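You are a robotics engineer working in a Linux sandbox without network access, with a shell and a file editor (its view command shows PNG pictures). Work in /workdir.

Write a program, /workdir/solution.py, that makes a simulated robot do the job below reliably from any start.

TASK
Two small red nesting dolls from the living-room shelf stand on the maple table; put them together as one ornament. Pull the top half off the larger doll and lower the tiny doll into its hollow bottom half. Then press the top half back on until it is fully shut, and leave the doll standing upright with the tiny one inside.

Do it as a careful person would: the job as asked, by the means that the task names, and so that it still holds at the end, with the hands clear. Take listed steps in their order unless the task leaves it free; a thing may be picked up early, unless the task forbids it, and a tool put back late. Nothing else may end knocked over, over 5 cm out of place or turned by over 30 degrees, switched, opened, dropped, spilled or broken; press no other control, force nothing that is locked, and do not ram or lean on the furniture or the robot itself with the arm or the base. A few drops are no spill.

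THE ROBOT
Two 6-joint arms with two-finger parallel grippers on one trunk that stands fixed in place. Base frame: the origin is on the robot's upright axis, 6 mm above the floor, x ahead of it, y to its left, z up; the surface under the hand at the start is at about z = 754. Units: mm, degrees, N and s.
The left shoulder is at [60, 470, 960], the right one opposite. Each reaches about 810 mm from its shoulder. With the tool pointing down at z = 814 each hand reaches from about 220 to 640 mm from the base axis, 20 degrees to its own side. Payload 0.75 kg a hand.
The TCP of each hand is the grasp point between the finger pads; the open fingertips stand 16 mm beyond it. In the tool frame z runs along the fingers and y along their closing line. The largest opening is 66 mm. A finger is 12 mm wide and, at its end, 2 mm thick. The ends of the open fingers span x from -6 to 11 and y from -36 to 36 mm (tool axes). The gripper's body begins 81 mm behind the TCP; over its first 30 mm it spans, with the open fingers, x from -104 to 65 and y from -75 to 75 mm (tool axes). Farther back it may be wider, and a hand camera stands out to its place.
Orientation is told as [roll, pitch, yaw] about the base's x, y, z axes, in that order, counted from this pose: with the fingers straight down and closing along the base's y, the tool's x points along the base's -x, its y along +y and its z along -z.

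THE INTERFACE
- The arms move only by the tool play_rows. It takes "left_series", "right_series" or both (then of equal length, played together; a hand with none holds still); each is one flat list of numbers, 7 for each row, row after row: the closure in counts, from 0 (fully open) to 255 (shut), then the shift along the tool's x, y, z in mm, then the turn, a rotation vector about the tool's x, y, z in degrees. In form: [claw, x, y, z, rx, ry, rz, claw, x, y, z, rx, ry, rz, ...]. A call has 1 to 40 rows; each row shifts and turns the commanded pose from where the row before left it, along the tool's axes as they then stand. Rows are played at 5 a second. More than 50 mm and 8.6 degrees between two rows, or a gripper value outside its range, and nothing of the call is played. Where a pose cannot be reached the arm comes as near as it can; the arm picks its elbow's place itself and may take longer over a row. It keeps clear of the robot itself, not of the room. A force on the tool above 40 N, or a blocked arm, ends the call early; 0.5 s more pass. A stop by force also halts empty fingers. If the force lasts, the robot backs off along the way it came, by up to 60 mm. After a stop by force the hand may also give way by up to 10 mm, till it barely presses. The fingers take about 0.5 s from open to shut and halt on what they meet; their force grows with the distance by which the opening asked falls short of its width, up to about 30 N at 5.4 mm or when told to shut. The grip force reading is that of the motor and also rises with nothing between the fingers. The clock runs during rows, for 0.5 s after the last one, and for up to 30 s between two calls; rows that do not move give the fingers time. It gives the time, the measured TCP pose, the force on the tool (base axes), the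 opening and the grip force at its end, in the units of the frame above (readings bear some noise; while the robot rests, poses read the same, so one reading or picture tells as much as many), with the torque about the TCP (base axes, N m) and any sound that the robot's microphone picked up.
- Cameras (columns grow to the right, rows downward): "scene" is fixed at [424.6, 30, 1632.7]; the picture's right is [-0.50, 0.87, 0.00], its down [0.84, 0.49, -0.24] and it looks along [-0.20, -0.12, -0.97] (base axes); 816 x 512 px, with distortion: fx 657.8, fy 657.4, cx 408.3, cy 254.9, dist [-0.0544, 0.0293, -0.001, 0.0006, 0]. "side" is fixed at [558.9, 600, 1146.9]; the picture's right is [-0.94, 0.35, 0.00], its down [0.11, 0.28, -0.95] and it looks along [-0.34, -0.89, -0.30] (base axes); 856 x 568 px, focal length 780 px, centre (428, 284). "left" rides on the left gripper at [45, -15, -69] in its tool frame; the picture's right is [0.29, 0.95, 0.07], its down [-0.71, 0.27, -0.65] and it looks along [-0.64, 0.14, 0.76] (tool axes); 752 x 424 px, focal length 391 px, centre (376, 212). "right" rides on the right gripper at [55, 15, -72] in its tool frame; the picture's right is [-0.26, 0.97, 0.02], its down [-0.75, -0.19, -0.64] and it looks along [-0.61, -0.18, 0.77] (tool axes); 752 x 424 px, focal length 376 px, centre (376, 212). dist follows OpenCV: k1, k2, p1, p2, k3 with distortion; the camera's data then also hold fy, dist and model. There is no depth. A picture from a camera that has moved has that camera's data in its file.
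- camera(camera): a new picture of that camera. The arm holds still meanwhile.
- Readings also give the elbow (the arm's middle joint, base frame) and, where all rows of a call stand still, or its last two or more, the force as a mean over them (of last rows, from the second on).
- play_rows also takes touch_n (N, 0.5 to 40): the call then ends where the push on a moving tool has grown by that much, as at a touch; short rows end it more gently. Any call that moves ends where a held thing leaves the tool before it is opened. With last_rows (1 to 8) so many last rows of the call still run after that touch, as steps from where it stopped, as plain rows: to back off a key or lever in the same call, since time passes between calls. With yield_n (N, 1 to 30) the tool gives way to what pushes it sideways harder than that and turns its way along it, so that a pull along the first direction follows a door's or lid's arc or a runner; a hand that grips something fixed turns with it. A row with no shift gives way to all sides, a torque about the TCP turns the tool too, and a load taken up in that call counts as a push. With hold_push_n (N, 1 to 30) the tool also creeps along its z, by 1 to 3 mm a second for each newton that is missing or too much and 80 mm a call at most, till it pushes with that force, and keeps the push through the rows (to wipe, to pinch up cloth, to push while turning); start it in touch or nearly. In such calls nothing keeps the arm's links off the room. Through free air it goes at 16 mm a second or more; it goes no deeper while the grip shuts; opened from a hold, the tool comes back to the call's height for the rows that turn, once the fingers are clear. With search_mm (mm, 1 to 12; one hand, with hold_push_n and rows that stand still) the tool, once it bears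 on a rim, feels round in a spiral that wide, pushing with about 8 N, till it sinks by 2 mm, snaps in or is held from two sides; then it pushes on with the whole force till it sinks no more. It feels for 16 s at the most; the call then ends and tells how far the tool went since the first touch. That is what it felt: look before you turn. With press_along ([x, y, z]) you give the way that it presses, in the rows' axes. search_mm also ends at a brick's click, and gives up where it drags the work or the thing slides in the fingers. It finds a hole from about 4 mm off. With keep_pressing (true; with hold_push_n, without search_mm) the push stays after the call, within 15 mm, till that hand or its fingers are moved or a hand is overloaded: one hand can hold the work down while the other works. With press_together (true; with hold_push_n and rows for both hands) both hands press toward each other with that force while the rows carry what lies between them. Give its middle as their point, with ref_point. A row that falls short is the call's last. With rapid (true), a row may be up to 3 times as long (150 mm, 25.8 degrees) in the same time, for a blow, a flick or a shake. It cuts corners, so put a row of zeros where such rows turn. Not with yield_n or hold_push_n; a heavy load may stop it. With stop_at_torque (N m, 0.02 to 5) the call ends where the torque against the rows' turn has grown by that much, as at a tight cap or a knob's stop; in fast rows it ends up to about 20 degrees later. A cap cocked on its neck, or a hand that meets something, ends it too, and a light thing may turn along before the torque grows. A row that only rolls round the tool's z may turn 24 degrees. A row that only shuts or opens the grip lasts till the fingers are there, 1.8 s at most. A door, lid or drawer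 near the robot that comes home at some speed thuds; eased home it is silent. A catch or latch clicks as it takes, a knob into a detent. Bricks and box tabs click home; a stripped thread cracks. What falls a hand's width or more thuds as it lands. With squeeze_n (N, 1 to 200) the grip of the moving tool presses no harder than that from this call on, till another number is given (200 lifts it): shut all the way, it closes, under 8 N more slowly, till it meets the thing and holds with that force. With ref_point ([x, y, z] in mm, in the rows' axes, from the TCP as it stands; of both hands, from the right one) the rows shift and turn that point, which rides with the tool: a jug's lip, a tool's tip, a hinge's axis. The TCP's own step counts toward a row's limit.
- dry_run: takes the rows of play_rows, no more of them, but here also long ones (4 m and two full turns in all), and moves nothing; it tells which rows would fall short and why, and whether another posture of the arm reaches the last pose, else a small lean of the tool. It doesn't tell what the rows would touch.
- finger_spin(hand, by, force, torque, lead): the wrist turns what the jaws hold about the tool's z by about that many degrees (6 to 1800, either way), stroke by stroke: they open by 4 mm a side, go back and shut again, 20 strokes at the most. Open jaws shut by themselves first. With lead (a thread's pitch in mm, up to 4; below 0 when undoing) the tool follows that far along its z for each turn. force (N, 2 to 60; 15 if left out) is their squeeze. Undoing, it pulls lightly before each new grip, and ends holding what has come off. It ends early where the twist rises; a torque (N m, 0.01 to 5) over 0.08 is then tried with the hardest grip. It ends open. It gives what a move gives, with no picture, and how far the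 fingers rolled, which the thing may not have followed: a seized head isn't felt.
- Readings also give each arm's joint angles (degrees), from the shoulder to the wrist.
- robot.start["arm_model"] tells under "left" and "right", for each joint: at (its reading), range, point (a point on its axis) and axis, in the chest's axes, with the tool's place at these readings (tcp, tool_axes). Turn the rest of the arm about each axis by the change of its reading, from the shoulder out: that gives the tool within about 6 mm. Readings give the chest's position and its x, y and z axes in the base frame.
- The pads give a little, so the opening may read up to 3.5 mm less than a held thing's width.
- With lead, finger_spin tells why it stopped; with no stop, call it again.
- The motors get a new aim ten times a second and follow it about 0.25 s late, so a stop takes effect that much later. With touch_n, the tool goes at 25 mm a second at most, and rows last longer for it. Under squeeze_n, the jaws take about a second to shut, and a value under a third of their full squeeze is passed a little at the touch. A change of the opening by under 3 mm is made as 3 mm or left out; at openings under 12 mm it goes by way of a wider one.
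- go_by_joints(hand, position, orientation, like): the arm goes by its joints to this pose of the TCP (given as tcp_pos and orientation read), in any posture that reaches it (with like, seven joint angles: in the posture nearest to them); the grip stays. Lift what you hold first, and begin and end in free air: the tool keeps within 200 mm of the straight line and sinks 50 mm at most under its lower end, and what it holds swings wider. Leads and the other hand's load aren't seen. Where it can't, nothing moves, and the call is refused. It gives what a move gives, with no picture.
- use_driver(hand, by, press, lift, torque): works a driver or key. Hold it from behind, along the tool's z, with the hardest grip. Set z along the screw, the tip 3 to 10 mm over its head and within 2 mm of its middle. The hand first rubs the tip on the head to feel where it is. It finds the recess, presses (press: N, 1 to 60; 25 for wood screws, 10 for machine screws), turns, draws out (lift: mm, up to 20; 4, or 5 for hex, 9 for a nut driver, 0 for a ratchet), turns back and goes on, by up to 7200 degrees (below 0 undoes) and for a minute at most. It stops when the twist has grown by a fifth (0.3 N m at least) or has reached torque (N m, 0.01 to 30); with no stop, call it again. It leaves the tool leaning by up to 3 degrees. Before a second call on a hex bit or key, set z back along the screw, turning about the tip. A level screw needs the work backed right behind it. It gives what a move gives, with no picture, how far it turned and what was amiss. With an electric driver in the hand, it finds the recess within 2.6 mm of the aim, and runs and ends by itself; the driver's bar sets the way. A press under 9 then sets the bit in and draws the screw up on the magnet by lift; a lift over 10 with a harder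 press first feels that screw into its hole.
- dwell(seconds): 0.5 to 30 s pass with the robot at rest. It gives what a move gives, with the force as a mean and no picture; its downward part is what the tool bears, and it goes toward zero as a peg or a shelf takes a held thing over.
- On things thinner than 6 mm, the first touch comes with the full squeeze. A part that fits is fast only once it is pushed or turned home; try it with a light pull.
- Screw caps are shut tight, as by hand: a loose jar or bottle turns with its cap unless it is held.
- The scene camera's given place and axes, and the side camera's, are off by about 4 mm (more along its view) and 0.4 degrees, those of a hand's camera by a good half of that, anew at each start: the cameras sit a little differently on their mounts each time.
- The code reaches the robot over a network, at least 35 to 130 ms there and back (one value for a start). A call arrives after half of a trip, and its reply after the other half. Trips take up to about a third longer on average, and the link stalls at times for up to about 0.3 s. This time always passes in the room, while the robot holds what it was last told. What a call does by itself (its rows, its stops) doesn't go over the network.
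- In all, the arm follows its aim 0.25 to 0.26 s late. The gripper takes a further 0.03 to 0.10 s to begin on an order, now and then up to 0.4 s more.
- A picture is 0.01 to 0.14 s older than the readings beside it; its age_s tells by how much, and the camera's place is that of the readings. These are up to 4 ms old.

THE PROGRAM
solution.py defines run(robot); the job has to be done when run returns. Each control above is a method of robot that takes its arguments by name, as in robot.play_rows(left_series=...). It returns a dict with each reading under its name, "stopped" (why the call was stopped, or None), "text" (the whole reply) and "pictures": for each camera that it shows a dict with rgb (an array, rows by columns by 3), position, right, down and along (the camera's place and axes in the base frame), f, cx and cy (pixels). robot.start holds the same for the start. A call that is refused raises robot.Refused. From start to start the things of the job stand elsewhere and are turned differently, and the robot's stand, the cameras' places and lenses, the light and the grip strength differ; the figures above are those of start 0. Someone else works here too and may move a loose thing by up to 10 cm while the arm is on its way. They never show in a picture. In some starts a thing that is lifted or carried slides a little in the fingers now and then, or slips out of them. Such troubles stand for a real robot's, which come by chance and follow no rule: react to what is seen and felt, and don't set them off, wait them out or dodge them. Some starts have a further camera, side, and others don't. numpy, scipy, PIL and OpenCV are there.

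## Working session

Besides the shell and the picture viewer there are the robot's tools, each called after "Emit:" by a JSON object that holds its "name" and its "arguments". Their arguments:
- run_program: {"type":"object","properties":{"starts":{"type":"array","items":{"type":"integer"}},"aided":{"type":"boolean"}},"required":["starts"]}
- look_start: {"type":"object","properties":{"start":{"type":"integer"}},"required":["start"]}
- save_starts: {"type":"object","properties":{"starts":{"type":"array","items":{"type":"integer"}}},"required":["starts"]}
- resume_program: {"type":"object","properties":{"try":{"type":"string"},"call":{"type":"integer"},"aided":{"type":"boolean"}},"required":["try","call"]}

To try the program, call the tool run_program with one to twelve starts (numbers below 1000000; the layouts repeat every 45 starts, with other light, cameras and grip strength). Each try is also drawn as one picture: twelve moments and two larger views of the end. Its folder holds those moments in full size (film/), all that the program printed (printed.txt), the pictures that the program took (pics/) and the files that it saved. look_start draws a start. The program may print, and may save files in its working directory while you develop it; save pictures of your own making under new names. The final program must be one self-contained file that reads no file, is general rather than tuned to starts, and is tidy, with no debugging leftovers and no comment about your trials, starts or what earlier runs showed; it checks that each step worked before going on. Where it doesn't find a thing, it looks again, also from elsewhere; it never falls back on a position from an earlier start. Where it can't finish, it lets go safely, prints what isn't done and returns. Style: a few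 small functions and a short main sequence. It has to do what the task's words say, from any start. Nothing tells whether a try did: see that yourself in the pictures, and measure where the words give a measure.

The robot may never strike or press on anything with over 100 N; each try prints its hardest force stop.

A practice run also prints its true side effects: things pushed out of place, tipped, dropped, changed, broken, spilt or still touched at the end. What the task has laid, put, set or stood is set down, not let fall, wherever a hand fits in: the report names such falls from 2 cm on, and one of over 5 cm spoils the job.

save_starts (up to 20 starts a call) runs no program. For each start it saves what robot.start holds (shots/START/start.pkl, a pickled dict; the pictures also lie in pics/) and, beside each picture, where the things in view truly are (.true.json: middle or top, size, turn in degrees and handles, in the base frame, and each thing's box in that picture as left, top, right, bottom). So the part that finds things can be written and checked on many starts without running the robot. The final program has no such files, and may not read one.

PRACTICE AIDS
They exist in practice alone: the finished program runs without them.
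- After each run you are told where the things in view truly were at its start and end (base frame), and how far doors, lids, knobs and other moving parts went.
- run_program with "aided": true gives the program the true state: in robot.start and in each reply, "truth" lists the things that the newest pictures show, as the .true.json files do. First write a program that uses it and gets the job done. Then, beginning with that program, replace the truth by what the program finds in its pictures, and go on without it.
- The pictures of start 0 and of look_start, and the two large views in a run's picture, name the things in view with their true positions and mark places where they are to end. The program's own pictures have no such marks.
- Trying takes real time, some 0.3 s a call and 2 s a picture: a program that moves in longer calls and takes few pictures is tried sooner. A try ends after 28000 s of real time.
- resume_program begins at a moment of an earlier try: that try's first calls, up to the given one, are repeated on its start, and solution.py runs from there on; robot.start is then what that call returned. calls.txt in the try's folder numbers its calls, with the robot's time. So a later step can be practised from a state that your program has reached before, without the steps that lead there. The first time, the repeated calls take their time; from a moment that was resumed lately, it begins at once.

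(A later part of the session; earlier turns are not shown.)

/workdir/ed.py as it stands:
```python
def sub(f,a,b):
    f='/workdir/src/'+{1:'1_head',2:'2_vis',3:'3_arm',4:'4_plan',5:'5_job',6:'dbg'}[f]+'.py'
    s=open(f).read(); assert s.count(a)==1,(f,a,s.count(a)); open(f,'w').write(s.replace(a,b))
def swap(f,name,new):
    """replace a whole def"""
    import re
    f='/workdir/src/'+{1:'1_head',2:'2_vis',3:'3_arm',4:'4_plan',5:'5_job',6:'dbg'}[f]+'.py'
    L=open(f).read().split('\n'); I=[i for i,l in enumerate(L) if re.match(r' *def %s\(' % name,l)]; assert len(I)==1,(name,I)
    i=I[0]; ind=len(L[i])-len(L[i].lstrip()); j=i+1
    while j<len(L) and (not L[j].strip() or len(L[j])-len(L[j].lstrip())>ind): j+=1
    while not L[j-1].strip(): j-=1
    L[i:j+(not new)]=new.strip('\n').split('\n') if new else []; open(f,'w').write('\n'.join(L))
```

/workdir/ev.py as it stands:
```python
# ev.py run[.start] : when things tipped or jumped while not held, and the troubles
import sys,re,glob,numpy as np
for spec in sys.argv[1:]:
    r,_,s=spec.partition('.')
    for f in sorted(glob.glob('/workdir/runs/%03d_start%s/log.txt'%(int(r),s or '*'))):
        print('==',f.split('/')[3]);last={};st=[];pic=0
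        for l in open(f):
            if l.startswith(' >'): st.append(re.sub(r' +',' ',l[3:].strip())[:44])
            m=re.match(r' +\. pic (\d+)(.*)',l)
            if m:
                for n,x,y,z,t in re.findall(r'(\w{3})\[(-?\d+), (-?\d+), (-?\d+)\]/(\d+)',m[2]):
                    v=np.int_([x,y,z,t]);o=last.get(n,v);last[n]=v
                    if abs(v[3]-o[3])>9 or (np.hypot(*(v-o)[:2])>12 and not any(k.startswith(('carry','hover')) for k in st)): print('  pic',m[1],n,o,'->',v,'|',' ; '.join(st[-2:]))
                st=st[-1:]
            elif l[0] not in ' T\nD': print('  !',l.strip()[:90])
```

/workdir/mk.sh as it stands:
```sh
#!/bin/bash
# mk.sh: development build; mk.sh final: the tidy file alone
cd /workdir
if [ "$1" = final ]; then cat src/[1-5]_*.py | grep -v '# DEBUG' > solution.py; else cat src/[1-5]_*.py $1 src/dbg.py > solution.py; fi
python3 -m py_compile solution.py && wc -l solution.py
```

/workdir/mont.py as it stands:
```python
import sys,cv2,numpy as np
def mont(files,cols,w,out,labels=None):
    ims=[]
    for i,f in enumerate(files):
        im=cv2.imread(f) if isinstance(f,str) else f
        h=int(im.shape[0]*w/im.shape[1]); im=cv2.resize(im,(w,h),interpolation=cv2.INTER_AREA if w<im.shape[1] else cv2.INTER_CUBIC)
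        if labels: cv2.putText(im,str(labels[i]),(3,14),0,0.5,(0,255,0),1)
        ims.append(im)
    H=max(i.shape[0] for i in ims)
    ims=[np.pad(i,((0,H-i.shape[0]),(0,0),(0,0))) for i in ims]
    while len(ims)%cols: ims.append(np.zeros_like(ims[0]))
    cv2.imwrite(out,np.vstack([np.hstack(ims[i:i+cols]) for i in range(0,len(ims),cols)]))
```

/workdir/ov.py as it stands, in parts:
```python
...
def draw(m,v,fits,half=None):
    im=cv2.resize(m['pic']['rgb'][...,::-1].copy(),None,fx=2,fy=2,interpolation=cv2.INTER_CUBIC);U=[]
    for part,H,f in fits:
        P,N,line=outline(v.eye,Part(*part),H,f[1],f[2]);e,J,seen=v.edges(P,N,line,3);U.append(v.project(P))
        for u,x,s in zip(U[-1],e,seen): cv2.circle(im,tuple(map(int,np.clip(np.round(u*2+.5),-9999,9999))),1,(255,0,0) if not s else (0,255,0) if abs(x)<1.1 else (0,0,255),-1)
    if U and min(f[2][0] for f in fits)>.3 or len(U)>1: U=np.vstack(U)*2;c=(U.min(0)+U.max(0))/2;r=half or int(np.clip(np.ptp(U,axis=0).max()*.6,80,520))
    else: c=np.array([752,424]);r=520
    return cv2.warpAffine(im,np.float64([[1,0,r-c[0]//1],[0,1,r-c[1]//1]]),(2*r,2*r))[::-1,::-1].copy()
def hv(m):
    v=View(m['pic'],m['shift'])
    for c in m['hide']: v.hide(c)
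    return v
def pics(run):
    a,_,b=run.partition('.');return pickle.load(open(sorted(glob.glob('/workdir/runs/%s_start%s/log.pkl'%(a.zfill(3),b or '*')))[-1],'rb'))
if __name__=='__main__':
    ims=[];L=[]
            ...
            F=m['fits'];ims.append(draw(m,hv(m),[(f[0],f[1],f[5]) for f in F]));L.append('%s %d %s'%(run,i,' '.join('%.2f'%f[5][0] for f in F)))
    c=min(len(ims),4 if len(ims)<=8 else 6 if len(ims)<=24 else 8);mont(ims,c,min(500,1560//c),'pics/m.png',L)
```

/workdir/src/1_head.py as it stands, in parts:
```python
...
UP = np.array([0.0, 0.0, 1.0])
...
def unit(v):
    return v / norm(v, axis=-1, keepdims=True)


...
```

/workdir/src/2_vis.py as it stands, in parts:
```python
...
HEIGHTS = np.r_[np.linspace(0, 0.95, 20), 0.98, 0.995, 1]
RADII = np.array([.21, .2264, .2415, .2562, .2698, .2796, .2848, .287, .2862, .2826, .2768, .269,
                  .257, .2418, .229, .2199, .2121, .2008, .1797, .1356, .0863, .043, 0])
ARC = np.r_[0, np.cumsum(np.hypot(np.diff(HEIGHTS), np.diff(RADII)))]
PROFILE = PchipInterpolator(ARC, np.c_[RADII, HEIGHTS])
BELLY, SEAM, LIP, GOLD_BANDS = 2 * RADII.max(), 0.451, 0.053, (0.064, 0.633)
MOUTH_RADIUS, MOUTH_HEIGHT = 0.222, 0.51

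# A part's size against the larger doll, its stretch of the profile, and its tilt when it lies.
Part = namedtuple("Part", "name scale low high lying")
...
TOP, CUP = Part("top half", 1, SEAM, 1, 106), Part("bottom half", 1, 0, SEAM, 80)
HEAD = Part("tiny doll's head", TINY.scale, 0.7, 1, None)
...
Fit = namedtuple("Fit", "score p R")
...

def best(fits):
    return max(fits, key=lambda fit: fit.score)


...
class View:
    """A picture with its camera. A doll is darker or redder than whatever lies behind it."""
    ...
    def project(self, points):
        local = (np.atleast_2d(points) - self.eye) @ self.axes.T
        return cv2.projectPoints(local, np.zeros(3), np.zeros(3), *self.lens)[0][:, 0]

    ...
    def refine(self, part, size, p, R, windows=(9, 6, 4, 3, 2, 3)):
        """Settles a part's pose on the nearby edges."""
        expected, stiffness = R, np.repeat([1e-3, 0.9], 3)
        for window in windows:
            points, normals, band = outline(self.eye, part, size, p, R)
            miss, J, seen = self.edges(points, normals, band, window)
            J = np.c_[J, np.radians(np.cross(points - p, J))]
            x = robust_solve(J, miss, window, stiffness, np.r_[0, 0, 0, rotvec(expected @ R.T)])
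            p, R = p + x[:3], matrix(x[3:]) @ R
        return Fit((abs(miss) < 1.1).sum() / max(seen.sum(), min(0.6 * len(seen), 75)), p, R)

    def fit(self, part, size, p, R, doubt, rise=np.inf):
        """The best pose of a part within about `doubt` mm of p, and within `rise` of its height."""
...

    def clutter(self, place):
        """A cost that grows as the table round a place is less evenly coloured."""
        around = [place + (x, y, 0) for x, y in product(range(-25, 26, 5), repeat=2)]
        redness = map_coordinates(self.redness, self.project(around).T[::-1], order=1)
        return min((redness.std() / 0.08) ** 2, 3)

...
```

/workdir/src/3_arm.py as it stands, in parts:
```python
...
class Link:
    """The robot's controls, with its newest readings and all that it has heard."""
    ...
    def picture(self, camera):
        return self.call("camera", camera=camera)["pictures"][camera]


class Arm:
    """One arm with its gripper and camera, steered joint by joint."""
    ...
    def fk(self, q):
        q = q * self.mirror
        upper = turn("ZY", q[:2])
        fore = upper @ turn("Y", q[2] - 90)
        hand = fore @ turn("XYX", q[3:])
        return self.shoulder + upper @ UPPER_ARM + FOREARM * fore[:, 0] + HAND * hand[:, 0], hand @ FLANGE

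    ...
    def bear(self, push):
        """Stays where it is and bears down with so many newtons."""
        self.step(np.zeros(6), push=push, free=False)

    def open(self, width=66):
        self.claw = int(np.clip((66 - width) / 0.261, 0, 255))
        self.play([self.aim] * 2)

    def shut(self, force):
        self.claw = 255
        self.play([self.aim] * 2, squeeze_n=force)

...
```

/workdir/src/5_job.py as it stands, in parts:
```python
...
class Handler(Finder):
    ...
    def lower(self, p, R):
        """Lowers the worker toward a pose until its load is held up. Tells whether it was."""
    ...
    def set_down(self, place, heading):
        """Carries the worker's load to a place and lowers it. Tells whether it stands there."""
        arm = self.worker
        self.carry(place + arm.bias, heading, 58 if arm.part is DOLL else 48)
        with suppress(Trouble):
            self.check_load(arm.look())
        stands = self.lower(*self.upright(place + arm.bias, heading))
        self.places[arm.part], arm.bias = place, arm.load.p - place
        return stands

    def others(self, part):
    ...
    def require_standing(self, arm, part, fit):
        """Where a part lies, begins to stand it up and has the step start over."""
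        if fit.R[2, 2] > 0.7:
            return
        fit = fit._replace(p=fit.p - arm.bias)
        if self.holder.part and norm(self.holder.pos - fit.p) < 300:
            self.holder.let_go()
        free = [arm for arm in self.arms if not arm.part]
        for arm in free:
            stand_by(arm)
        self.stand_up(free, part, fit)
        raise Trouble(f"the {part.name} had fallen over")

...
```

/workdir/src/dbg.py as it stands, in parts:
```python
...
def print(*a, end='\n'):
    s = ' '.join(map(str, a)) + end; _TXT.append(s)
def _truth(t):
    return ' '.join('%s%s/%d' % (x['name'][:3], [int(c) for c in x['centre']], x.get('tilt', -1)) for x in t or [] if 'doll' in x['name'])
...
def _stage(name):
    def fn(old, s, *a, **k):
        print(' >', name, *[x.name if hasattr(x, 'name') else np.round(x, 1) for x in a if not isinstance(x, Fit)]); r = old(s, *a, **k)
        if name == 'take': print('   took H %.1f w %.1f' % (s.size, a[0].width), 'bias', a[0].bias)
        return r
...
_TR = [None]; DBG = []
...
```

```bash
cd /workdir && for r in 35.0 35.4 35.39 36.0 34.3 30.2; do echo == $r; ./L $r | grep -m1 -B1 '> pull' | head -1 | sed 's/W .*= /= /; s/sma[^ ]* //'; ./L $r | tac | sed '/> press/q' | tac | grep -v '>' | sed 's/W .*= /= /; s/sma[^ ]* //'| head -8; done; python3 -c "
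from ov import *
print([x for x in pics('36.0')[20]['truth'] if 'doll' in x['name']])"
```

```text
== 35.0
 H [0.5 1.1 0.2] [-1 0] 0.57 0.48 = [0.5 1.1 0.2] sec[479,-4,769]/0 top[479,-4,797]/0
 H [-0.1 0.2 2.6] [-2 0] 0.58 0.59 = [-0.7 -0.7 2.9] sec[480,-4,769]/0 top[480,-4,800]/1
 H [-0.1 1.8 1.6] [-1 -1] 0.56 0.56 = [-0.9 0.7 2.1] sec[480,-4,769]/0 top[479,-3,798]/1
 HEARD snap 223.4
 H [1.0 2.7 0.2] [-1 0] 0.53 0.53 = [1.0 2.7 0.2] sec[479,-3,769]/0 top[479,-3,797]/0
done
== 35.4
 H [-0.2 0.1 1.1] [-1 1] 0.49 0.54 = [-0.5 -0.4 0.8] sec[441,9,766]/0 top[441,9,791]/0
 H [0.5 -0.8 1.8] [1 1] 0.58 0.59 = [0.0 0.1 1.9] sec[441,7,766]/0 top[441,7,793]/1
 H [0.5 -1.4 1.1] [1 0] 0.55 0.51 = [-0.2 0.0 1.4] sec[441,7,766]/0 top[440,7,792]/1
 HEARD snap 190.1
 H [0.2 -0.4 1.3] [-1 0] 0.47 0.47 = [-0.3 -0.5 1.0] sec[440,6,766]/0 top[440,6,791]/0
done
== 35.39
 H [1.1 -1.5 0.4] [0 0] 0.47 0.57 = [0.2 -0.5 0.4] sec[447,50,776]/0 top[447,50,802]/0
 H [0.8 0.3 3.8] [3 -1] 0.51 0.46 = [0.5 0.5 3.6] sec[445,47,775]/0 top[445,47,806]/2
 H [0.9 0.2 3.4] [2 -1] 0.49 0.51 = [0.7 0.4 3.3] sec[445,47,775]/0 top[445,47,806]/2
 HEARD snap 256.4
 H [0.5 -0.7 1.2] [0 -1] 0.49 0.42 = [-0.0 -0.6 0.8] sec[445,47,776]/0 top[445,47,802]/1
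done
== 36.0
 H [0.9 2.1 -0.0] [-1 0] 0.56 0.41 = [0.3 0.6 -0.1] sec[480,-6,770]/1 top[480,-6,798]/1
 H [-0.1 1.0 1.5] [-1 0] 0.59 0.50 = [-0.7 0.2 1.8] sec[482,-5,771]/1 top[482,-5,800]/1
 H [-0.2 0.6 1.1] [0 0] 0.52 0.45 = [-0.5 -0.0 1.1] sec[480,-5,770]/0 top[481,-5,799]/1
 HEARD snap 220.3
 H [0.1 1.2 0.4] [0 -1] 0.55 0.43 = [-0.7 -0.9 0.9] sec[479,-5,769]/0 top[479,-5,797]/0
done
== 34.3
 H [-0.1 -1.6 1.0] [-1 -1] 0.55 0.50 = [0.2 -0.4 1.6] sec[441,79,765]/2 top[442,79,792]/1
 H [-0.2 0.5 1.3] [0 -1] 0.53 0.59 = [-0.3 0.3 1.8] sec[442,80,765]/1 top[441,81,792]/1
 H [-0.3 0.6 1.1] [0 -1] 0.47 0.53 = [-0.5 0.3 1.6] sec[441,80,765]/1 top[441,81,792]/1
 H [-0.6 0.3 1.0] [0 -1] 0.51 0.39 = [-0.7 0.4 1.5] sec[441,80,765]/1 top[441,81,792]/1
 HEARD snap 241.4
 H [0.3 2.5 0.1] [-1 0] 0.45 0.45 = [-0.5 -0.2 0.7] sec[441,80,765]/2 top[440,81,791]/1
done
== 30.2
 r [-0.7 -1.4 0.7] [-5 2] 0.67 0.60 l [1.0 -2.5 0.7] [-1 0] 0.54 0.48 = [-0.2 -0.8 0.6] sec[408,71,773]/0 top[408,71,800]/0
 r [-1.4 -1.6 2.0] [-2 0] 0.65 0.58 l [0.5 -1.6 2.0] [2 -1] 0.48 0.66 = [-0.5 -0.3 1.8] sec[409,70,772]/0 top[408,70,802]/2
 r [-1.4 -2.5 0.1] [-2 1] 0.84 0.66 l [-0.2 -1.3 0.8] [2 -1] 0.61 0.63 = [-0.6 -1.2 0.3] sec[408,70,772]/0 top[408,69,801]/2
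 HEARD snap 198.5
 r [-1.2 -1.9 0.6] [-5 3] 0.72 0.61 l [0.1 -1.4 1.1] [-1 0] 0.52 0.51 = [-0.5 -1.0 0.6] sec[408,69,772]/0 top[408,69,800]/1
 HEARD pop 200.2
done
[{'name': 'second smallest nesting doll', 'centre': [480.0, -5.0, 769.0], 'size': [34.0, 34.0, 30.0], 'yaw': 67.0, 'tilt': 1, 'foot_top_z': [754.0, 784.0]}, {'name': 'smallest nesting doll', 'centre': [337.0, -116.0, 774.0], 'size': [23.0, 23.0, 39.0], 'yaw': 68.0, 'tilt': 0, 'foot_top_z': [754.0, 793.0]}, {'name': 'top of the second smallest nesting doll', 'centre': [479.0, -7.0, 812.0], 'size': [34.0, 34.0, 32.0], 'yaw': 67.0, 'tilt': 1, 'foot_top_z': [796.0, 829.0]}]
```

```bash
cd /workdir && ./L 36.7 'bring 21' | sed 's/sma[^ ]* //; s/ \[[-0-9]* [-0-9]*\] / /g' | cut -c1-150 | head -75
```

```text
 > bring 21
 > carry [512.8 41.9 758.4] 70 44.1
 H [11.7 -60.4 19.4] 0.55 0.55 W [14.0 -50.6 18.0] 0.92 0.72 = [11.1 -55.9 19.5] sec[503,91,778]/1 top[515,41,820]/1
 > hover 19 2.5
 H [0.5 4.9 18.6] 0.45 0.48 W [-0.2 6.8 17.1] 0.78 0.67 = [-0.2 5.6 18.1] sec[503,91,778]/1 top[503,97,820]/1
 H [2.5 -3.3 20.7] 0.34 0.53 W [0.2 0.4 18.7] 0.86 0.59 = [-0.0 -0.1 18.9] sec[503,91,778]/1 top[504,91,821]/2
 > hover 5.2 0.8
 H [2.5 -3.3 20.7] 0.35 0.54 W [0.2 0.3 18.8] 0.84 0.60 = [0.1 0.1 18.9] sec[503,91,778]/1 top[504,91,821]/2
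 H [0.5 -0.3 5.1] 0.42 0.46 W [-1.8 -2.4 7.3] 0.70 0.49 = [-0.0 1.1 5.3] sec[503,91,777]/1 top[503,91,807]/1
 H [2.1 -1.2 5.1] 0.40 0.48 W [3.1 2.4 1.7] 0.78 0.42 = [1.7 -0.8 4.1] sec[503,91,777]/0 top[504,91,806]/3
 H [0.4 -1.6 6.1] 0.44 0.47 W [-0.8 1.5 4.9] 0.70 0.48 = [-0.6 1.1 5.5] sec[503,91,777]/0 top[502,92,807]/3
 H [0.2 -1.8 4.7] 0.43 0.46 W [1.6 1.9 1.7] 0.85 0.44 = [0.0 -1.7 4.0] sec[503,91,777]/0 top[502,90,806]/2
 H [0.2 0.3 6.4] 0.40 0.46 W [-0.6 1.4 6.1] 0.77 0.54 = [-0.3 1.6 6.2] sec[503,91,777]/0 top[503,92,808]/2
 H [0.0 -0.9 5.7] 0.42 0.46 W [-0.1 0.9 3.6] 0.78 0.42 = [-0.4 -0.3 4.9] sec[503,91,777]/0 top[503,91,807]/2
 > press
 H [0.0 -0.5 2.3] 0.42 0.45 W [-0.8 -0.8 2.4] 0.79 0.50 = [-0.3 0.2 2.1] sec[503,91,777]/0 top[503,91,804]/1
 H [-0.1 -1.3 1.3] 0.41 0.43 W [-2.4 -4.5 3.2] 0.77 0.62 = [-0.4 -0.9 1.4] sec[503,91,777]/0 top[503,90,803]/1
 H [0.4 -1.7 1.1] 0.39 0.38 W [-1.7 -3.4 2.2] 0.73 0.62 = [-0.2 -0.5 0.9] sec[503,90,777]/0 top[503,90,802]/0
 H [0.6 -2.2 1.1] 0.37 0.35 W [-2.2 -4.3 2.7] 0.71 0.63 = [-0.2 -0.6 1.0] sec[503,90,777]/0 top[503,90,802]/0
 H [0.7 -2.4 1.1] 0.39 0.39 W [-1.3 -3.0 1.7] 0.66 0.61 = [-0.0 -0.8 0.9] sec[503,90,777]/0 top[503,90,802]/0
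 H [0.9 -2.9 0.9] 0.41 0.38 W [-2.1 -4.1 2.6] 0.69 0.65 = [-0.0 -0.4 0.9] sec[503,90,777]/0 top[503,90,802]/0
 HEARD pop 271.0
the right arm was stopped: stopped in row 2 (right hand): the force on the tool passed its limit at 40 N (the readings are from after the stop) (hand 
 > recover
 survey
 > set_down [553.5 16.9 760.0] 65
 > carry [551.6 16.2 759.8] 65 48
 > find top half
 survey [555 18 23] top [554 18]
 > take right top half [554.7 18.4 760.0] 65
 light top half -1.1
 took H 51.2 w 27.0 bias [-1.8 -0.7 0.0]
 > bring 21
 > carry [510.8 40.9 757.7] 70 44.1
 H [12.0 -61.1 20.5] 0.55 0.53 W [13.3 -49.4 18.9] 0.93 0.69 = [10.7 -54.4 20.4] sec[503,90,777]/0 top[514,42,820]/1
 > hover 19 2.5
 H [0.9 3.7 16.8] 0.50 0.47 W [-0.2 6.0 15.6] 0.79 0.62 = [-0.1 5.2 16.3] sec[503,90,777]/0 top[503,96,818]/1
 H [3.2 -2.1 19.3] 0.33 0.52 W [1.1 0.1 18.1] 0.84 0.61 = [0.9 -0.3 18.3] sec[503,90,777]/0 top[504,90,820]/2
 > hover 5.2 0.8
 H [3.8 -8.0 21.2] 0.42 0.52 W [1.1 -0.1 18.2] 0.82 0.62 = [1.2 -0.6 19.0] sec[503,90,777]/0 top[504,90,820]/2
 H [1.9 -2.5 4.9] 0.55 0.47 W [-0.4 -2.3 6.5] 0.77 0.40 = [1.0 0.2 4.9] sec[503,90,777]/0 top[504,90,806]/2
 H [0.4 -0.3 4.7] 0.47 0.45 W [-0.1 0.2 4.4] 0.77 0.47 = [0.0 0.3 4.5] sec[503,90,777]/0 top[503,91,807]/1
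 > press
 H [0.9 -1.8 1.3] 0.42 0.43 W [-1.2 -3.0 3.1] 0.71 0.53 = [0.4 -0.1 1.5] sec[503,90,777]/0 top[503,90,803]/1
 H [1.1 -2.2 1.3] 0.43 0.42 W [-1.8 -3.9 3.3] 0.74 0.58 = [0.3 -0.2 1.3] sec[503,90,777]/0 top[503,90,803]/1
 HEARD snap 359.9
 H [0.9 -3.6 0.9] 0.44 0.36 W [-2.1 -3.8 2.8] 0.70 0.61 = [-0.2 -0.3 0.9] sec[503,90,777]/0 top[503,90,802]/0
done
```

```bash
cd /workdir && cat > t_seam.py <<'E'
from ov import *
import re
def strip(v,H,f):
    e=f.R.T@(v.eye-f.p);a=np.arctan2(e[1],e[0])+np.linspace(-1.15,1.15,230);z=np.arange(3.5,-3.5,-.1)
    r=np.interp(SEAM+z/H,HEIGHTS,RADII)*H
    P=np.stack([np.outer(r,np.cos(a)),np.outer(r,np.sin(a)),np.outer(z,0*a+1)],-1).reshape(-1,3)@f.R.T+f.p
    return v.project(P).reshape(len(z),len(a),2).astype(np.float32)
if __name__=='__main__':
  rows=[]
  for run in sys.argv[1:]:
    M=pics(run);I=[i for i,m in enumerate(M) if len(m['fits'])==2 and m['fits'][0][0][0]=='top half']
    if run=='36.7': I=[I[0]]+I[11:15]
    sel=[I[0]]+I[-3:]
    for k in (0,1):
        row=[]
        for i in sel:
            m=M[i+k];v=hv(m);F=m['fits'][0];u=strip(v,F[1],Fit(*F[5]))
            im=cv2.remap(m['pic']['rgb'][...,::-1].copy(),u[...,0],u[...,1],cv2.INTER_CUBIC);im=cv2.convertScaleAbs(cv2.resize(im,(345,84)),alpha=1.8)
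            T={x['name'][:3]:x for x in m['truth'] if 'doll' in x['name']}
            cv2.putText(im,'%s %s %d %d'%(run,'WH'[k],i+k,T['top']['centre'][2]-T['sec']['centre'][2]),(2,12),0,.4,(0,255,0));im[:,-2:]=255;im[-1]=255;row.append(im)
        rows.append(np.hstack(row))
  cv2.imwrite('pics/m.png',np.vstack(rows))
E
python3 t_seam.py 35.0 35.4 36.0 34.3 36.7
```

```text
(no output)
```

View /workdir/pics/m.png

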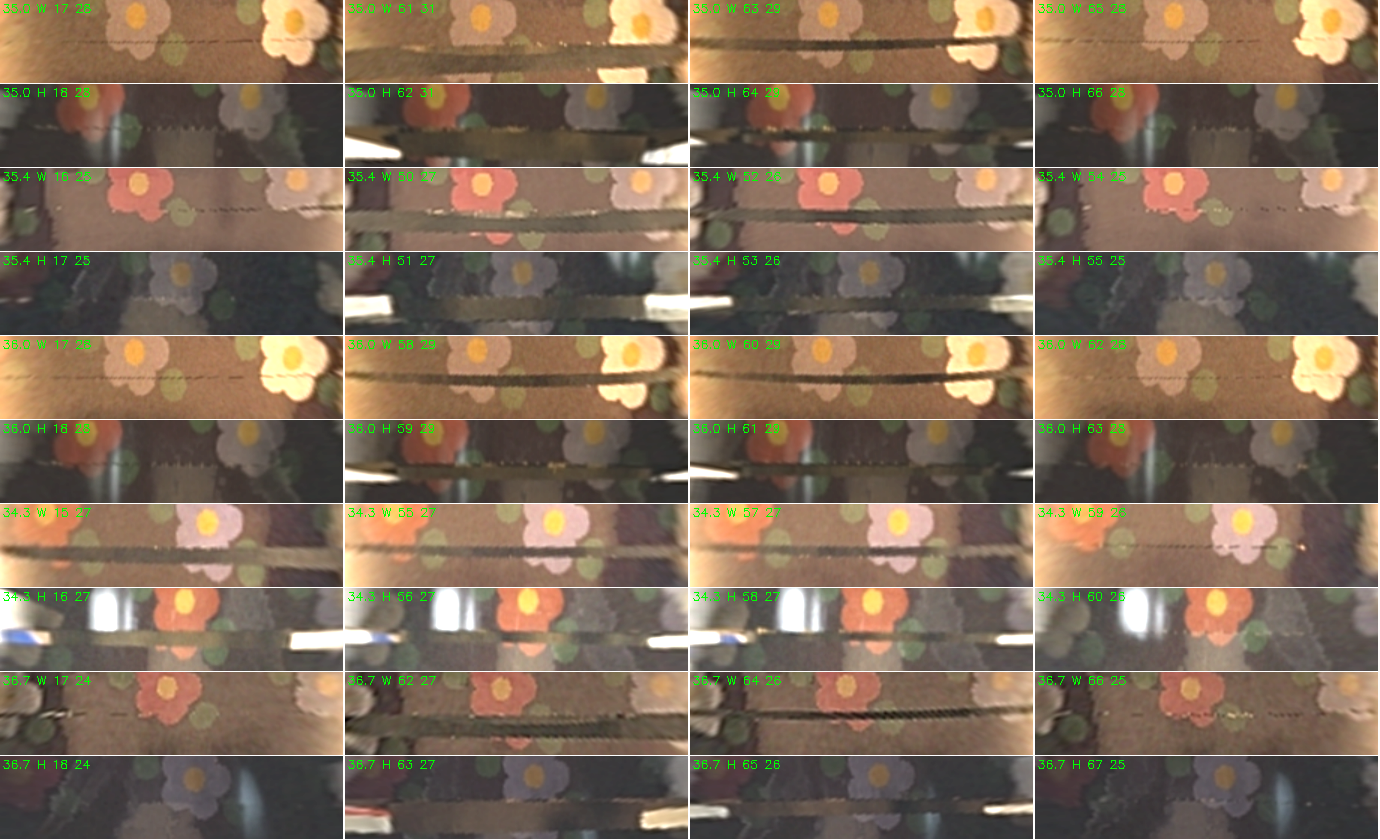

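```bash
cd /workdir && python3 - <<'E'
from ed import *
sub(2,'''    def clutter(self, place):''','''    def crack(self, size, top):
        """Width times darkness of the line under the top's rim, which all but vanishes when shut."""
        x, y, _ = top.R.T @ (self.eye - top.p)
        a, z = np.meshgrid(np.arctan2(y, x) + np.linspace(-0.9, 0.9, 90), np.arange(-4, 3, 0.1))
        r = size * np.interp(SEAM, HEIGHTS, RADII)
        wall = np.dstack([r * np.cos(a), r * np.sin(a), z]).reshape(-1, 3) @ top.R.T + top.p
        shade = map_coordinates(self.light + 1.3 * self.red, self.project(wall).T[::-1], order=1)
        shade = np.log(shade.reshape(len(z), 9, -1).mean(2) + 5)
        return np.median(cv2.morphologyEx(shade, cv2.MORPH_BLACKHAT, np.ones((31, 1))).sum(0)) / 10

    def clutter(self, place):''')
E
cat > t_crack.py <<'E'
from ov import *
for d in sorted(glob.glob('runs/03[0-9]_start*')+glob.glob('runs/0[4-9]*_start*')):
    run=d[5:8]+'.'+d.split('start')[1]
    if int(run[:3])<int(sys.argv[1]): continue
    out=[]
    for i,m in enumerate(pics(run)):
        T={x['name'][:3]:x for x in m['truth'] or [] if 'doll' in x['name']}
        F=[f for f in m['fits'] if f[0][0]=='top half']
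        if F and 'top' in T and 'sec' in T and F[0][5][0]>.45:
            g=np.subtract(T['top']['centre'],T['sec']['centre']);f=Fit(*F[0][5]);v=hv(m)
            if norm(g[:2])<4 and g[2]<.473*F[0][1]+3.5 and (f.R.T@(v.eye-f.p))[2]>10: out.append('%d:%.2f'%(g[2],v.crack(F[0][1],f)))
    if out: print(run,*out)
E
python3 t_crack.py 30
```

```text
030.0 28:0.11 29:0.63 29:0.60 28:0.10
030.2 27:0.09 31:0.16 31:0.16 31:0.19 31:0.22 30:0.64 29:0.24 28:0.13
030.5 28:0.11
030.6 27:0.14 28:0.66 28:0.50 27:0.13
031.10 27:0.07 28:0.35 28:0.39 27:0.16 27:0.10
031.11 27:0.08 29:0.39 28:0.43 28:0.17 27:0.10
031.3 26:0.06
031.33 28:0.04
031.39 27:0.42
031.4 25:0.12
031.5 28:0.09 31:0.57 29:0.54 28:0.12
031.7 24:0.12 27:0.31 26:0.45 26:0.25 25:0.04
031.8 28:0.09
031.9 27:0.12 30:0.22 28:0.14 27:0.04
034.1 25:0.12 25:0.10
034.3 27:0.41 27:0.41 30:0.15 27:0.19 27:0.15 27:0.14 26:0.03
035.0 28:0.16 28:0.12 31:0.49 29:0.57 28:0.18
035.39 26:0.08 26:0.08 26:0.15
035.4 25:0.10 25:0.11 28:0.28 27:0.44 26:0.45 25:0.07
035.8 27:0.09 27:0.09
036.0 28:0.11 28:0.11 29:0.56 29:0.57 28:0.10
036.1 24:0.10 24:0.10
036.33 28:0.03 28:0.04
036.7 24:0.09 24:0.08 27:0.63 26:0.37 25:0.09 25:0.11 25:0.09 25:0.12 26:0.43 26:0.33 25:0.07
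036.8 28:0.11 28:0.08
```

```bash
cd /workdir && grep -n -A26 -m1 '> press' runs/036_start7/log.txt | grep '\. [lr] \|pic' | cut -c1-150; awk '$2>250 && $2<272' runs/036_start7/calls.txt | tr '\n' ';'
```

```text
376-      . r 259.1 [497.4  83.8 804.6] lead [-0.1 -1.0  0.2  0.1 -0.1 -0.4] w 26.6 F [ 5  4 -2]
377-      . pic 62 sec[503, 91, 777]/0 sma[504, 91, 785]/0 top[503, 91, 804]/1
378-      . pic 63 sec[503, 91, 777]/0 sma[504, 91, 785]/0 top[503, 91, 804]/1
384-      . r 261.1 [497.6  82.9 803.9] lead [-0.1  0.4  0.7  0.5 -0.3 -0.9] w 26.6 F [3 0 5]
385-      . pic 64 sec[503, 91, 777]/0 sma[504, 91, 785]/0 top[503, 90, 803]/1
386-      . pic 65 sec[503, 91, 777]/0 sma[504, 91, 785]/0 top[503, 90, 803]/1
392-      . r 263.2 [497.7  82.8 803.6] lead [-0.0  1.8  1.0 -1.0  0.1  0.3] w 26.6 F [-3 -3 12]
393-      . pic 66 sec[503, 90, 777]/0 sma[504, 90, 785]/0 top[503, 90, 802]/0
394-      . pic 67 sec[503, 90, 777]/0 sma[504, 90, 785]/0 top[503, 90, 802]/0
400-      . r 265.1 [497.7  82.7 802.4] lead [-0.0  3.0  1.6 -1.1 -0.0 -0.2] w 26.3 F [-7 -6 20]
401-      . pic 68 sec[503, 90, 777]/0 sma[504, 90, 785]/0 top[503, 90, 802]/0
201 251.0 s play_rows;202 252.0 s play_rows;203 253.1 s play_rows;204 253.2 s camera;205 253.4 s camera;206 255.1 s play_rows;207 256.1 s play_rows;208 256.3 s camera;209 256.4 s camera;210 258.1 s play_rows;211 259.1 s play_rows;212 259.3 s camera;213 259.4 s camera;214 261.1 s play_rows;215 261.2 s camera;216 261.4 s camera;217 263.2 s play_rows;218 263.3 s camera;219 263.5 s camera;220 265.1 s play_rows;221 265.3 s camera;222 265.4 s camera;223 267.1 s play_rows;224 267.3 s camera;225 267.4 s camera;226 269.1 s play_rows;227 269.2 s camera;228 269.4 s camera;229 271.0 s play_rows;230 271.1 s camera;
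```

```bash
cd /workdir && cat > /tmp/x.py <<'E'
def run(robot):
    import re
    link=Link(robot); print(sorted(k for k in robot.start if 'left' not in k and 'right' not in k))
    Arm.calibrate=lambda s:np.zeros(3)
    arm=Arm(link,'right'); arm.claw=255
    arm.aim=arm.fk(arm.joints+np.array([-0.1,0.4,0.7,0.5,-0.3,-0.9]))
    out=[]
    old=link.call
    def call(c,**k):
        r=old(c,**k); out.append(c+' '+str([k for k in r if 'left' not in k and 'right' not in k])+' '+' | '.join(l for l in r['text'].split('\n') if not re.match('left_|right_|chest',l))); return r
    link.call=call
    for f in (8,10,12,15):
        arm.bear(f); link.picture('right'); link.picture('left'); out.append(_truth(_TR[0]))
    open('out.txt','w').write('\n'.join(out))
E
./mk.sh /tmp/x.py
```

```text
1179 solution.py
```

Emit:
{"name": "resume_program", "arguments": {"try": "036_start7", "call": 216, "aided": true}}

```text
start 7: the program ran to its end; ended at 267 s after 12 calls; force stops 0; side effects: nesting doll is still touched; nesting doll/cap is still touched; picture: runs/037_start7/film.png
truly, at the start (base frame, mm): second smallest nesting doll middle [501.0, 92.0, 777.0], turned 90.0 degrees; smallest nesting doll middle [436.0, 24.0, 781.0], turned 151.0 degrees; top of the second smallest nesting doll middle [501.0, 92.0, 802.0], turned 90.0 degrees
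truly, at the end (base frame, mm): second smallest nesting doll middle [503.0, 91.0, 777.0], turned 88.0 degrees; smallest nesting doll middle [504.0, 91.0, 785.0], turned 147.0 degrees; top of the second smallest nesting doll middle [503.0, 91.0, 802.0], turned 86.0 degrees; tea timer middle [733.0, 249.0, 827.0], turned 130.0 degrees; tumbler middle [695.0, 341.0, 810.0], turned 57.0 degrees; poetry book middle [642.0, -280.0, 797.0], turned 101.0 degrees; travel book middle [642.0, -280.0, 776.0], turned 114.0 degrees; mug middle [713.0, 468.0, 812.0], turned -119.0 degrees; wooden tray middle [936.0, 0.0, 795.0], turned 83.0 degrees
['arm_model', 'chest axes', 'chest position', 'pictures', 'stopped', 'taken', 'text', 'time_s', 'truth']; snap 263.8
```

```bash
cd /workdir && cut -c1-260 $(ls -td runs/*/ | head -1)out.txt
```

```text
play_rows ['stopped', 'text', 'time_s', 'chest position', 'chest axes', 'truth', 'pictures'] time_s: 262.5 | right joints allow a turn about the tool's z of: [220.0, -120.0]
camera ['stopped', 'text', 'taken', 'truth', 'pictures'] taken
camera ['stopped', 'text', 'taken', 'truth', 'pictures'] taken
sec[503, 91, 777]/0 sma[504, 91, 785]/0 top[502, 90, 803]/1
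play_rows ['stopped', 'text', 'time_s', 'chest position', 'chest axes', 'heard', 'truth', 'pictures'] time_s: 263.8 | right joints allow a turn about the tool's z of: [220.0, -120.0] | heard: snap
camera ['stopped', 'text', 'taken', 'truth', 'pictures'] taken
camera ['stopped', 'text', 'taken', 'truth', 'pictures'] taken
sec[503, 90, 777]/0 sma[504, 90, 785]/0 top[503, 90, 802]/0
play_rows ['stopped', 'text', 'time_s', 'chest position', 'chest axes', 'truth', 'pictures'] time_s: 265.2 | right joints allow a turn about the tool's z of: [220.0, -120.0]
camera ['stopped', 'text', 'taken', 'truth', 'pictures'] taken
camera ['stopped', 'text', 'taken', 'truth', 'pictures'] taken
sec[503, 90, 777]/0 sma[504, 90, 785]/0 top[503, 90, 802]/0
play_rows ['stopped', 'text', 'time_s', 'chest position', 'chest axes', 'truth', 'pictures'] time_s: 266.5 | right joints allow a turn about the tool's z of: [220.0, -120.0]
camera ['stopped', 'text', 'taken', 'truth', 'pictures'] taken
camera ['stopped', 'text', 'taken', 'truth', 'pictures'] taken
sec[503, 91, 777]/0 sma[504, 91, 785]/0 top[503, 91, 802]/0
```

```bash
cd /workdir && cat > /tmp/x.py <<'E'
def run(robot):
    link=Link(robot); View(link.picture('right')); View(link.picture('left')); print(_truth(_TR[0]))
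E
./mk.sh /tmp/x.py
```

```text
1167 solution.py
```

Emit:
{"name": "resume_program", "arguments": {"try": "036_start8", "call": 50, "aided": true}}

```text
start 8: the program ran to its end; ended at 69 s after 2 calls; force stops 0; side effects: nesting doll tipped; nesting doll was pushed out of place; nesting doll/cap is still touched; picture: runs/038_start8/film.png
truly, at the start (base frame, mm): second smallest nesting doll middle [439.0, -27.0, 768.0], turned 79.0 degrees; smallest nesting doll middle [306.0, -121.0, 773.0], turned 137.0 degrees; top of the second smallest nesting doll middle [439.0, -27.0, 796.0], turned 79.0 degrees; poetry book middle [563.0, -354.0, 787.0], turned 102.0 degrees; travel book middle [563.0, -354.0, 766.0], turned 115.0 degrees; tea timer middle [692.0, 147.0, 816.0], turned 87.0 degrees; tumbler middle [633.0, 266.0, 800.0], turned 124.0 degrees
truly, at the end (base frame, mm): second smallest nesting doll middle [438.0, -27.0, 768.0], turned 76.0 degrees; smallest nesting doll middle [306.0, -121.0, 773.0], turned 137.0 degrees; top of the second smallest nesting doll middle [438.0, -24.0, 808.0], turned 74.0 degrees; tea timer middle [692.0, 147.0, 816.0], turned 87.0 degrees; tumbler middle [633.0, 266.0, 800.0], turned 124.0 degrees; poetry book middle [563.0, -354.0, 787.0], turned 102.0 degrees; travel book middle [563.0, -354.0, 766.0], turned 115.0 degrees; teaspoon middle [711.0, 297.0, 761.0], turned 106.0 degrees; wooden tray middle [874.0, -79.0, 785.0], turned 86.0 degrees
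sec[438, -27, 768]/0 sma[306, -121, 773]/0 top[438, -24, 808]/1
```

```bash
cd /workdir && grep '      \. l ' runs/036_start7/log.txt | tail -8 | cut -c1-120; echo; grep '      \. r ' runs/036_start0/log.txt | tail -8 | cut -c1-120; grep -l 'left the tool' runs/0*/log.txt; python3 ev.py 30 | head -30
```

```text
      . l 92.9 [489.7  88.6 780.7] lead [-0.3  1.0  0.6 -0.6 -0.4  0.1] w 27.8 F [ 4 -4  7]
      . l 94.9 [489.6  88.7 780.6] lead [-0.3 -1.0  0.4 -0.1 -0.3 -0.1] w 27.8 F [ 9 -5 -7]
      . l 363.2 [489.3  89.3 779.6] lead [-0.3 -1.1  0.5  0.5 -0.3 -0.5] w 41.8 F [ 2 -1 -1]
      . l 365.4 [489.3  89.3 779.7] lead [-0.3 -1.1  0.5  0.5 -0.3 -0.5] w 55.9 F [-3  3  1]
      . l 367.9 [485.6 106.4 802.2] lead [-0.4 -2.7  0.6 -0.6  0.0  0.5] w 55.9 F [ 13  -8 -12]
      . l 369.6 [481.4 125.1 843.2] lead [-0.5 -2.5  0.5 -0.9  0.1  0.6] w 55.9 F [14 -8 -9]
      . l 386.1 [480.7 125.6 889.8] lead [-0.3 -2.6 -0.2 -0.3 -0.1  0.4] w 55.9 F [ -3   0 -10]
      . l 391.7 [298.2 284.4 991.8] lead [ 0.0 -1.1 -0.6 -0.1  0.7  0.5] w 55.9 F [ 6 -4 -5]

      . r 69.2 [482.9 -20.2 775.4] lead [-0.1  0.6 -0.3  0.0 -0.1 -0.2] w 32.2 F [-12  -9  10]
      . r 71.8 [482.5 -19.9 775.3] lead [-0.2 -2.0  0.5  0.3 -0.3 -0.7] w 32.2 F [ 12  10 -11]
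      . r 223.2 [482.5 -21.2 775.1] lead [-0.2 -1.9  0.3  0.3 -0.0 -0.6] w 45.9 F [  6   8 -10]
      . r 225.1 [482.6 -21.1 775.1] lead [-0.2 -1.8  0.2  0.2  0.0 -0.3] w 60.1 F [ 6  6 -8]
      . r 227.5 [478.2 -39.5 801.1] lead [-0.3 -2.1  0.4 -0.4  0.3  0.1] w 60.1 F [ 12  12 -12]
      . r 229.1 [474.1 -58.0 843.1] lead [-0.2 -2.0  0.6  0.1  0.0 -0.1] w 60.1 F [ 12  11 -10]
      . r 250.3 [473.6 -58.8 890.3] lead [-0.1 -1.8 -0.8 -0.5  0.3  0.5] w 60.1 F [ 0  1 -9]
      . r 255.9 [ 299.0 -279.1  996.4] lead [ 0.0 -0.9  0.4 -0.5  0.1  0.2] w 60.1 F [11 10  0]
runs/028_start2/log.txt
runs/031_start1/log.txt
runs/031_start21/log.txt
runs/031_start3/log.txt
runs/031_start8/log.txt
runs/034_start1/log.txt
runs/035_start1/log.txt
runs/035_start7/log.txt
runs/036_start8/log.txt
== 030_start0
  ! done
== 030_start2
  ! done
== 030_start5
  pic 20 sma [366  51 785   0] -> [285 108 775  98] | find tiny doll ; take right tiny doll [358.6 58.0 760.0] 0
  ! the right camera does not show the tiny doll where it should be
  ! the tiny doll is nowhere to be seen
  ! the tiny doll is nowhere to be seen
  ! the right camera does not show the tiny doll where it should be
  ! not done
== 030_start6
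  pic 20 sma [381   7 770   0] -> [427  32 770   0] | find tiny doll ; take right tiny doll [377.6 9.2 760.0] 0
  ! done
```

```bash
cd /workdir && cat > /tmp/x.py <<'E'
def run(robot):
    link=Link(robot)
    for t in (1,1,2,8):
        r=link.call('dwell',seconds=t); link.picture('right'); print(r['left_grip_width'],r['left_finger_force'],r['left_tcp_pos'],_truth(_TR[0]))
E
./mk.sh /tmp/x.py
```

```text
1169 solution.py
```

Emit:
{"name": "resume_program", "arguments": {"try": "036_start8", "call": 50, "aided": true}}

```text
start 8: the program ran to its end; ended at 84 s after 8 calls; force stops 0; side effects: nesting doll tipped; nesting doll was pushed out of place; nesting doll/cap is still touched; picture: runs/039_start8/film.png
truly, at the start (base frame, mm): second smallest nesting doll middle [439.0, -27.0, 768.0], turned 79.0 degrees; smallest nesting doll middle [306.0, -121.0, 773.0], turned 137.0 degrees; top of the second smallest nesting doll middle [439.0, -27.0, 796.0], turned 79.0 degrees; poetry book middle [563.0, -354.0, 787.0], turned 102.0 degrees; travel book middle [563.0, -354.0, 766.0], turned 115.0 degrees; tea timer middle [692.0, 147.0, 816.0], turned 87.0 degrees; tumbler middle [633.0, 266.0, 800.0], turned 124.0 degrees
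truly, at the end (base frame, mm): second smallest nesting doll middle [438.0, -82.0, 770.0], turned -4.0 degrees; smallest nesting doll middle [306.0, -121.0, 773.0], turned 137.0 degrees; top of the second smallest nesting doll middle [437.0, -29.0, 807.0], turned 75.0 degrees; tea timer middle [692.0, 147.0, 816.0], turned 87.0 degrees; poetry book middle [563.0, -354.0, 787.0], turned 102.0 degrees; tumbler middle [633.0, 266.0, 800.0], turned 124.0 degrees; travel book middle [563.0, -354.0, 766.0], turned 115.0 degrees; teaspoon middle [711.0, 297.0, 761.0], turned 106.0 degrees; wooden tray middle [874.0, -79.0, 785.0], turned 86.0 degrees
0.0 25.7 [429.0, -16.7, 766.7] sec[436, -81, 770]/75 sma[306, -121, 773]/0 top[437, -29, 807]/19; 0.0 25.2 [429.0, -16.7, 766.7] sec[438, -82, 770]/76 sma[306, -121, 773]/0 top[437, -29, 807]/19; 0.0 26.0 [429.0, -16.7, 766.7] sec[438, -82, 770]/76 sma[306, -121, 773]/0 top[437, -29, 807]/19; 0.0 25.7 [429.0, -16.7, 766.7] sec[438, -82, 770]/76 sma[306, -121, 773]/0 top[437, -29, 807]/19
```

```bash
cd /workdir && python3 -c "
from ov import *
for run in ('36.1','36.33'):
    print(run,[(i,round(max(f[5][0] for f in m['fits']),2)) for i,m in enumerate(pics(run)) if len(m['fits'])>5])
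ims=[];L=[]
for run in ('36.1','36.33'):
    for i,m in [(i,m) for i,m in enumerate(pics(run)) if len(m['fits'])>5 and m['fits'][0][0][0]=='tiny doll'][:2]:
        f=max(m['fits'],key=lambda f:f[5][0]);ims.append(draw(m,hv(m),[(f[0],f[1],f[5])]*2,130));L.append('%s %d %.2f'%(run,i,f[5][0]))
mont(ims,4,390,'pics/m.png',L)"
```

```text
36.1 [(11, np.float64(0.6)), (24, np.float64(0.51)), (28, np.float64(0.77))]
36.33 [(12, np.float64(0.6)), (25, np.float64(0.5)), (30, np.float64(0.48)), (35, np.float64(0.46)), (40, np.float64(0.52)), (45, np.float64(0.5)), (56, np.float64(0.43))]
```

View /workdir/pics/m.png

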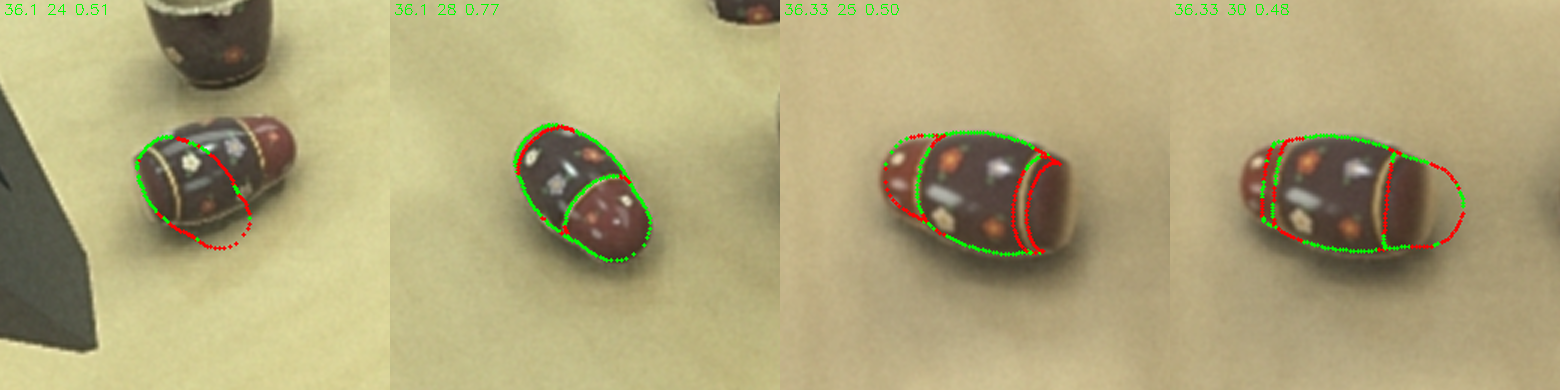

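```bash
cd /workdir && python3 - <<'E'
from ed import *
swap(2,'outline','''
def flanks(eye, part):
    """Points and normals where the line of sight grazes a part of unit size."""
    ends = np.interp([part.low + 0.02, part.high - 0.002], HEIGHTS, ARC)
    arc = np.linspace(*ends, int(60 * (part.high - part.low)))
    (r, z), (dr, dz) = PROFILE(arc).T, unit(PROFILE(arc, 1)).T
    graze = (r * dz - (z - eye[2]) * dr) / (dz * norm(eye[:2]))
    r, z, dr, dz, graze = np.tile(np.array([r, z, dr, dz, graze])[:, abs(graze) < 1], 2)
    a = np.arctan2(eye[1], eye[0]) + np.arccos(graze) * np.repeat([1, -1], len(r) // 2)
    return np.c_[r * np.cos(a), r * np.sin(a), z], np.c_[dz * np.cos(a), dz * np.sin(a), -dr]


def ring(eye, z, side, radius=None):
    """Points and normals of a ring round a part: its near side (1), its far side (-1) or all (0).

    In the picture the normals point away from the ring's middle as seen from above."""
    arc = np.interp(z, HEIGHTS, ARC)
    points, (dr, dz) = (radius or PROFILE(arc)[0]) * CIRCLE + z * UP, unit(PROFILE(arc, 1))
    shown = side * ((dz * CIRCLE - dr * UP) * unit(eye - points)).sum(1) >= 0.1 * abs(side)
    return points[shown], unit(np.cross(points - eye, np.cross(UP, CIRCLE)))[shown]


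def outline(eye, part, size, p, R):
    """Points of a part's visible edges and bands, their normals, and which lie on a band."""
    size = size * part.scale
    eye = R.T @ (eye - p) / size + part.low * UP
    beneath = eye[2] < part.low and part != HEAD
    edges = [flanks(eye, part), ring(eye, part.low, -1 if beneath else 1)]
    if part == TOP and beneath:
        edges.append(ring(eye, SEAM, 1))
    if part == CUP:
        points, normals = ring(eye, SEAM, 1)
        edges.append((points, -normals))
        if eye[2] > 1:
            edges.append(ring(eye, MOUTH_HEIGHT, 0, MOUTH_RADIUS))
    bands = [ring(eye, z, 1) for z in GOLD_BANDS if part.low < z < part.high]
    points, normals = map(np.vstack, zip(*edges, *bands))
    on_band = np.arange(len(points)) >= sum(len(edge) for edge, _ in edges)
    return (points - part.low * UP) * size @ R.T + p, normals @ R.T, on_band
''')
sub(2,"MOUTH_RADIUS, MOUTH_HEIGHT = 0.222, 0.51\n","MOUTH_RADIUS, MOUTH_HEIGHT = 0.222, 0.51\nCIRCLE = np.array([[np.cos(a), np.sin(a), 0] for a in np.arange(0, 2 * np.pi, 0.09)])\n")
sub(2,"expected, stiffness = R, np.repeat([1e-3, 0.9], 3)","expected, stiffness = R, np.repeat([1e-3, 0.9, 0.9 if stands(R) else 0.02], [3, 2, 1])")
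sub(2,"def best(fits):","def stands(R):\n    return R[2, 2] > 0.7\n\n\ndef best(fits):")
sub(5,"if fit.R[2, 2] > 0.7:","if stands(fit.R):")
sub(5,"        stands = self.lower(","        borne = self.lower(")
sub(5,"        return stands\n","        return borne\n")
sub(6,"if not isinstance(x, Fit)]","if not isinstance(x, (Fit, list))]")
E
cat > t_lie.py <<'E'
from ov import *
import time
ims=[];L=[]
for run in sys.argv[1:]:
    for i,m in [(i,m) for i,m in enumerate(pics(run)) if len(m['fits'])>5][:4]:
        v=hv(m);t=time.time();F=[v.fit(Part(*f[0]),*f[1:5],25) for f in m['fits']];f=best(F);print(run,i,'%.1fs'%(time.time()-t),*['%.2f'%f.score for f in F])
        ims.append(draw(m,v,[(*m['fits'][0][:2],f)]*2,130));L.append('%s %d %.2f'%(run,i,f[0]))
mont(ims,4,300,'pics/m.png',L)
E
python3 t_lie.py 36.1 36.33
cat > t_same.py <<'E'
from ov import *
import collections
S=collections.defaultdict(list)
for run in sys.argv[1:]:
    for i,m in enumerate(pics(run)):
        if len(m['fits'])==1:
            f=m['fits'][0];v=hv(m);n=v.fit(Part(*f[0]),*f[1:5]);o=Fit(*f[5]);S[f[0][0],(o.R.T@(v.eye-o.p))[2]<0].append((o.score,n.score,norm(o.p-n.p)))
for k,A in S.items(): print(k,len(A),np.mean(A,0).round(2),np.min(A,0).round(2),np.max(A,0).round(2))
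E
python3 t_same.py 36.0 36.7 35.8
```

```text
36.1 11 5.4s 0.60 0.26 0.37 0.43 0.38 0.19 0.19 0.37 0.29 0.41 0.39 0.28 0.28
36.1 24 4.1s 0.05 0.47 0.41 0.55 0.44 0.54 0.35 0.44 0.31 0.71 0.71 0.51 0.43
36.1 28 4.2s 0.27 0.18 0.29 0.54 0.54 0.00 0.29 0.34 0.34 0.43 0.78 0.78 0.30
36.33 12 3.7s 0.60 0.28 0.29 0.28 0.34 0.47 0.21 0.20 0.20 0.32 0.33 0.30 0.28
36.33 25 3.6s 0.36 0.27 0.34 0.37 0.40 0.30 0.29 0.30 0.29 0.06 0.35 0.51 0.44
36.33 30 4.0s 0.23 0.26 0.31 0.34 0.31 0.29 0.28 0.23 0.33 0.00 0.37 0.38 0.35
36.33 35 4.2s 0.27 0.27 0.34 0.37 0.37 0.36 0.29 0.19 0.42 0.36 0.34 0.45 0.37
('larger doll', np.False_) 35 [0.73 0.73 0.  ] [0.52 0.52 0.  ] [0.9 0.9 0. ]
('top half', np.False_) 54 [0.8  0.8  0.07] [0.37 0.37 0.  ] [0.97 0.97 2.25]
('top half', np.True_) 56 [0.41 0.34 3.76] [0. 0. 0.] [ 0.66  0.6  15.68]
('tiny doll', np.False_) 11 [0.83 0.83 0.  ] [0.77 0.77 0.  ] [0.89 0.89 0.  ]
('tiny doll', np.True_) 12 [0.56 0.55 0.49] [0.52 0.45 0.03] [0.67 0.62 3.16]
("tiny doll's head", np.True_) 3 [0.6 0.6 0. ] [0.58 0.58 0.  ] [0.63 0.63 0.  ]
```

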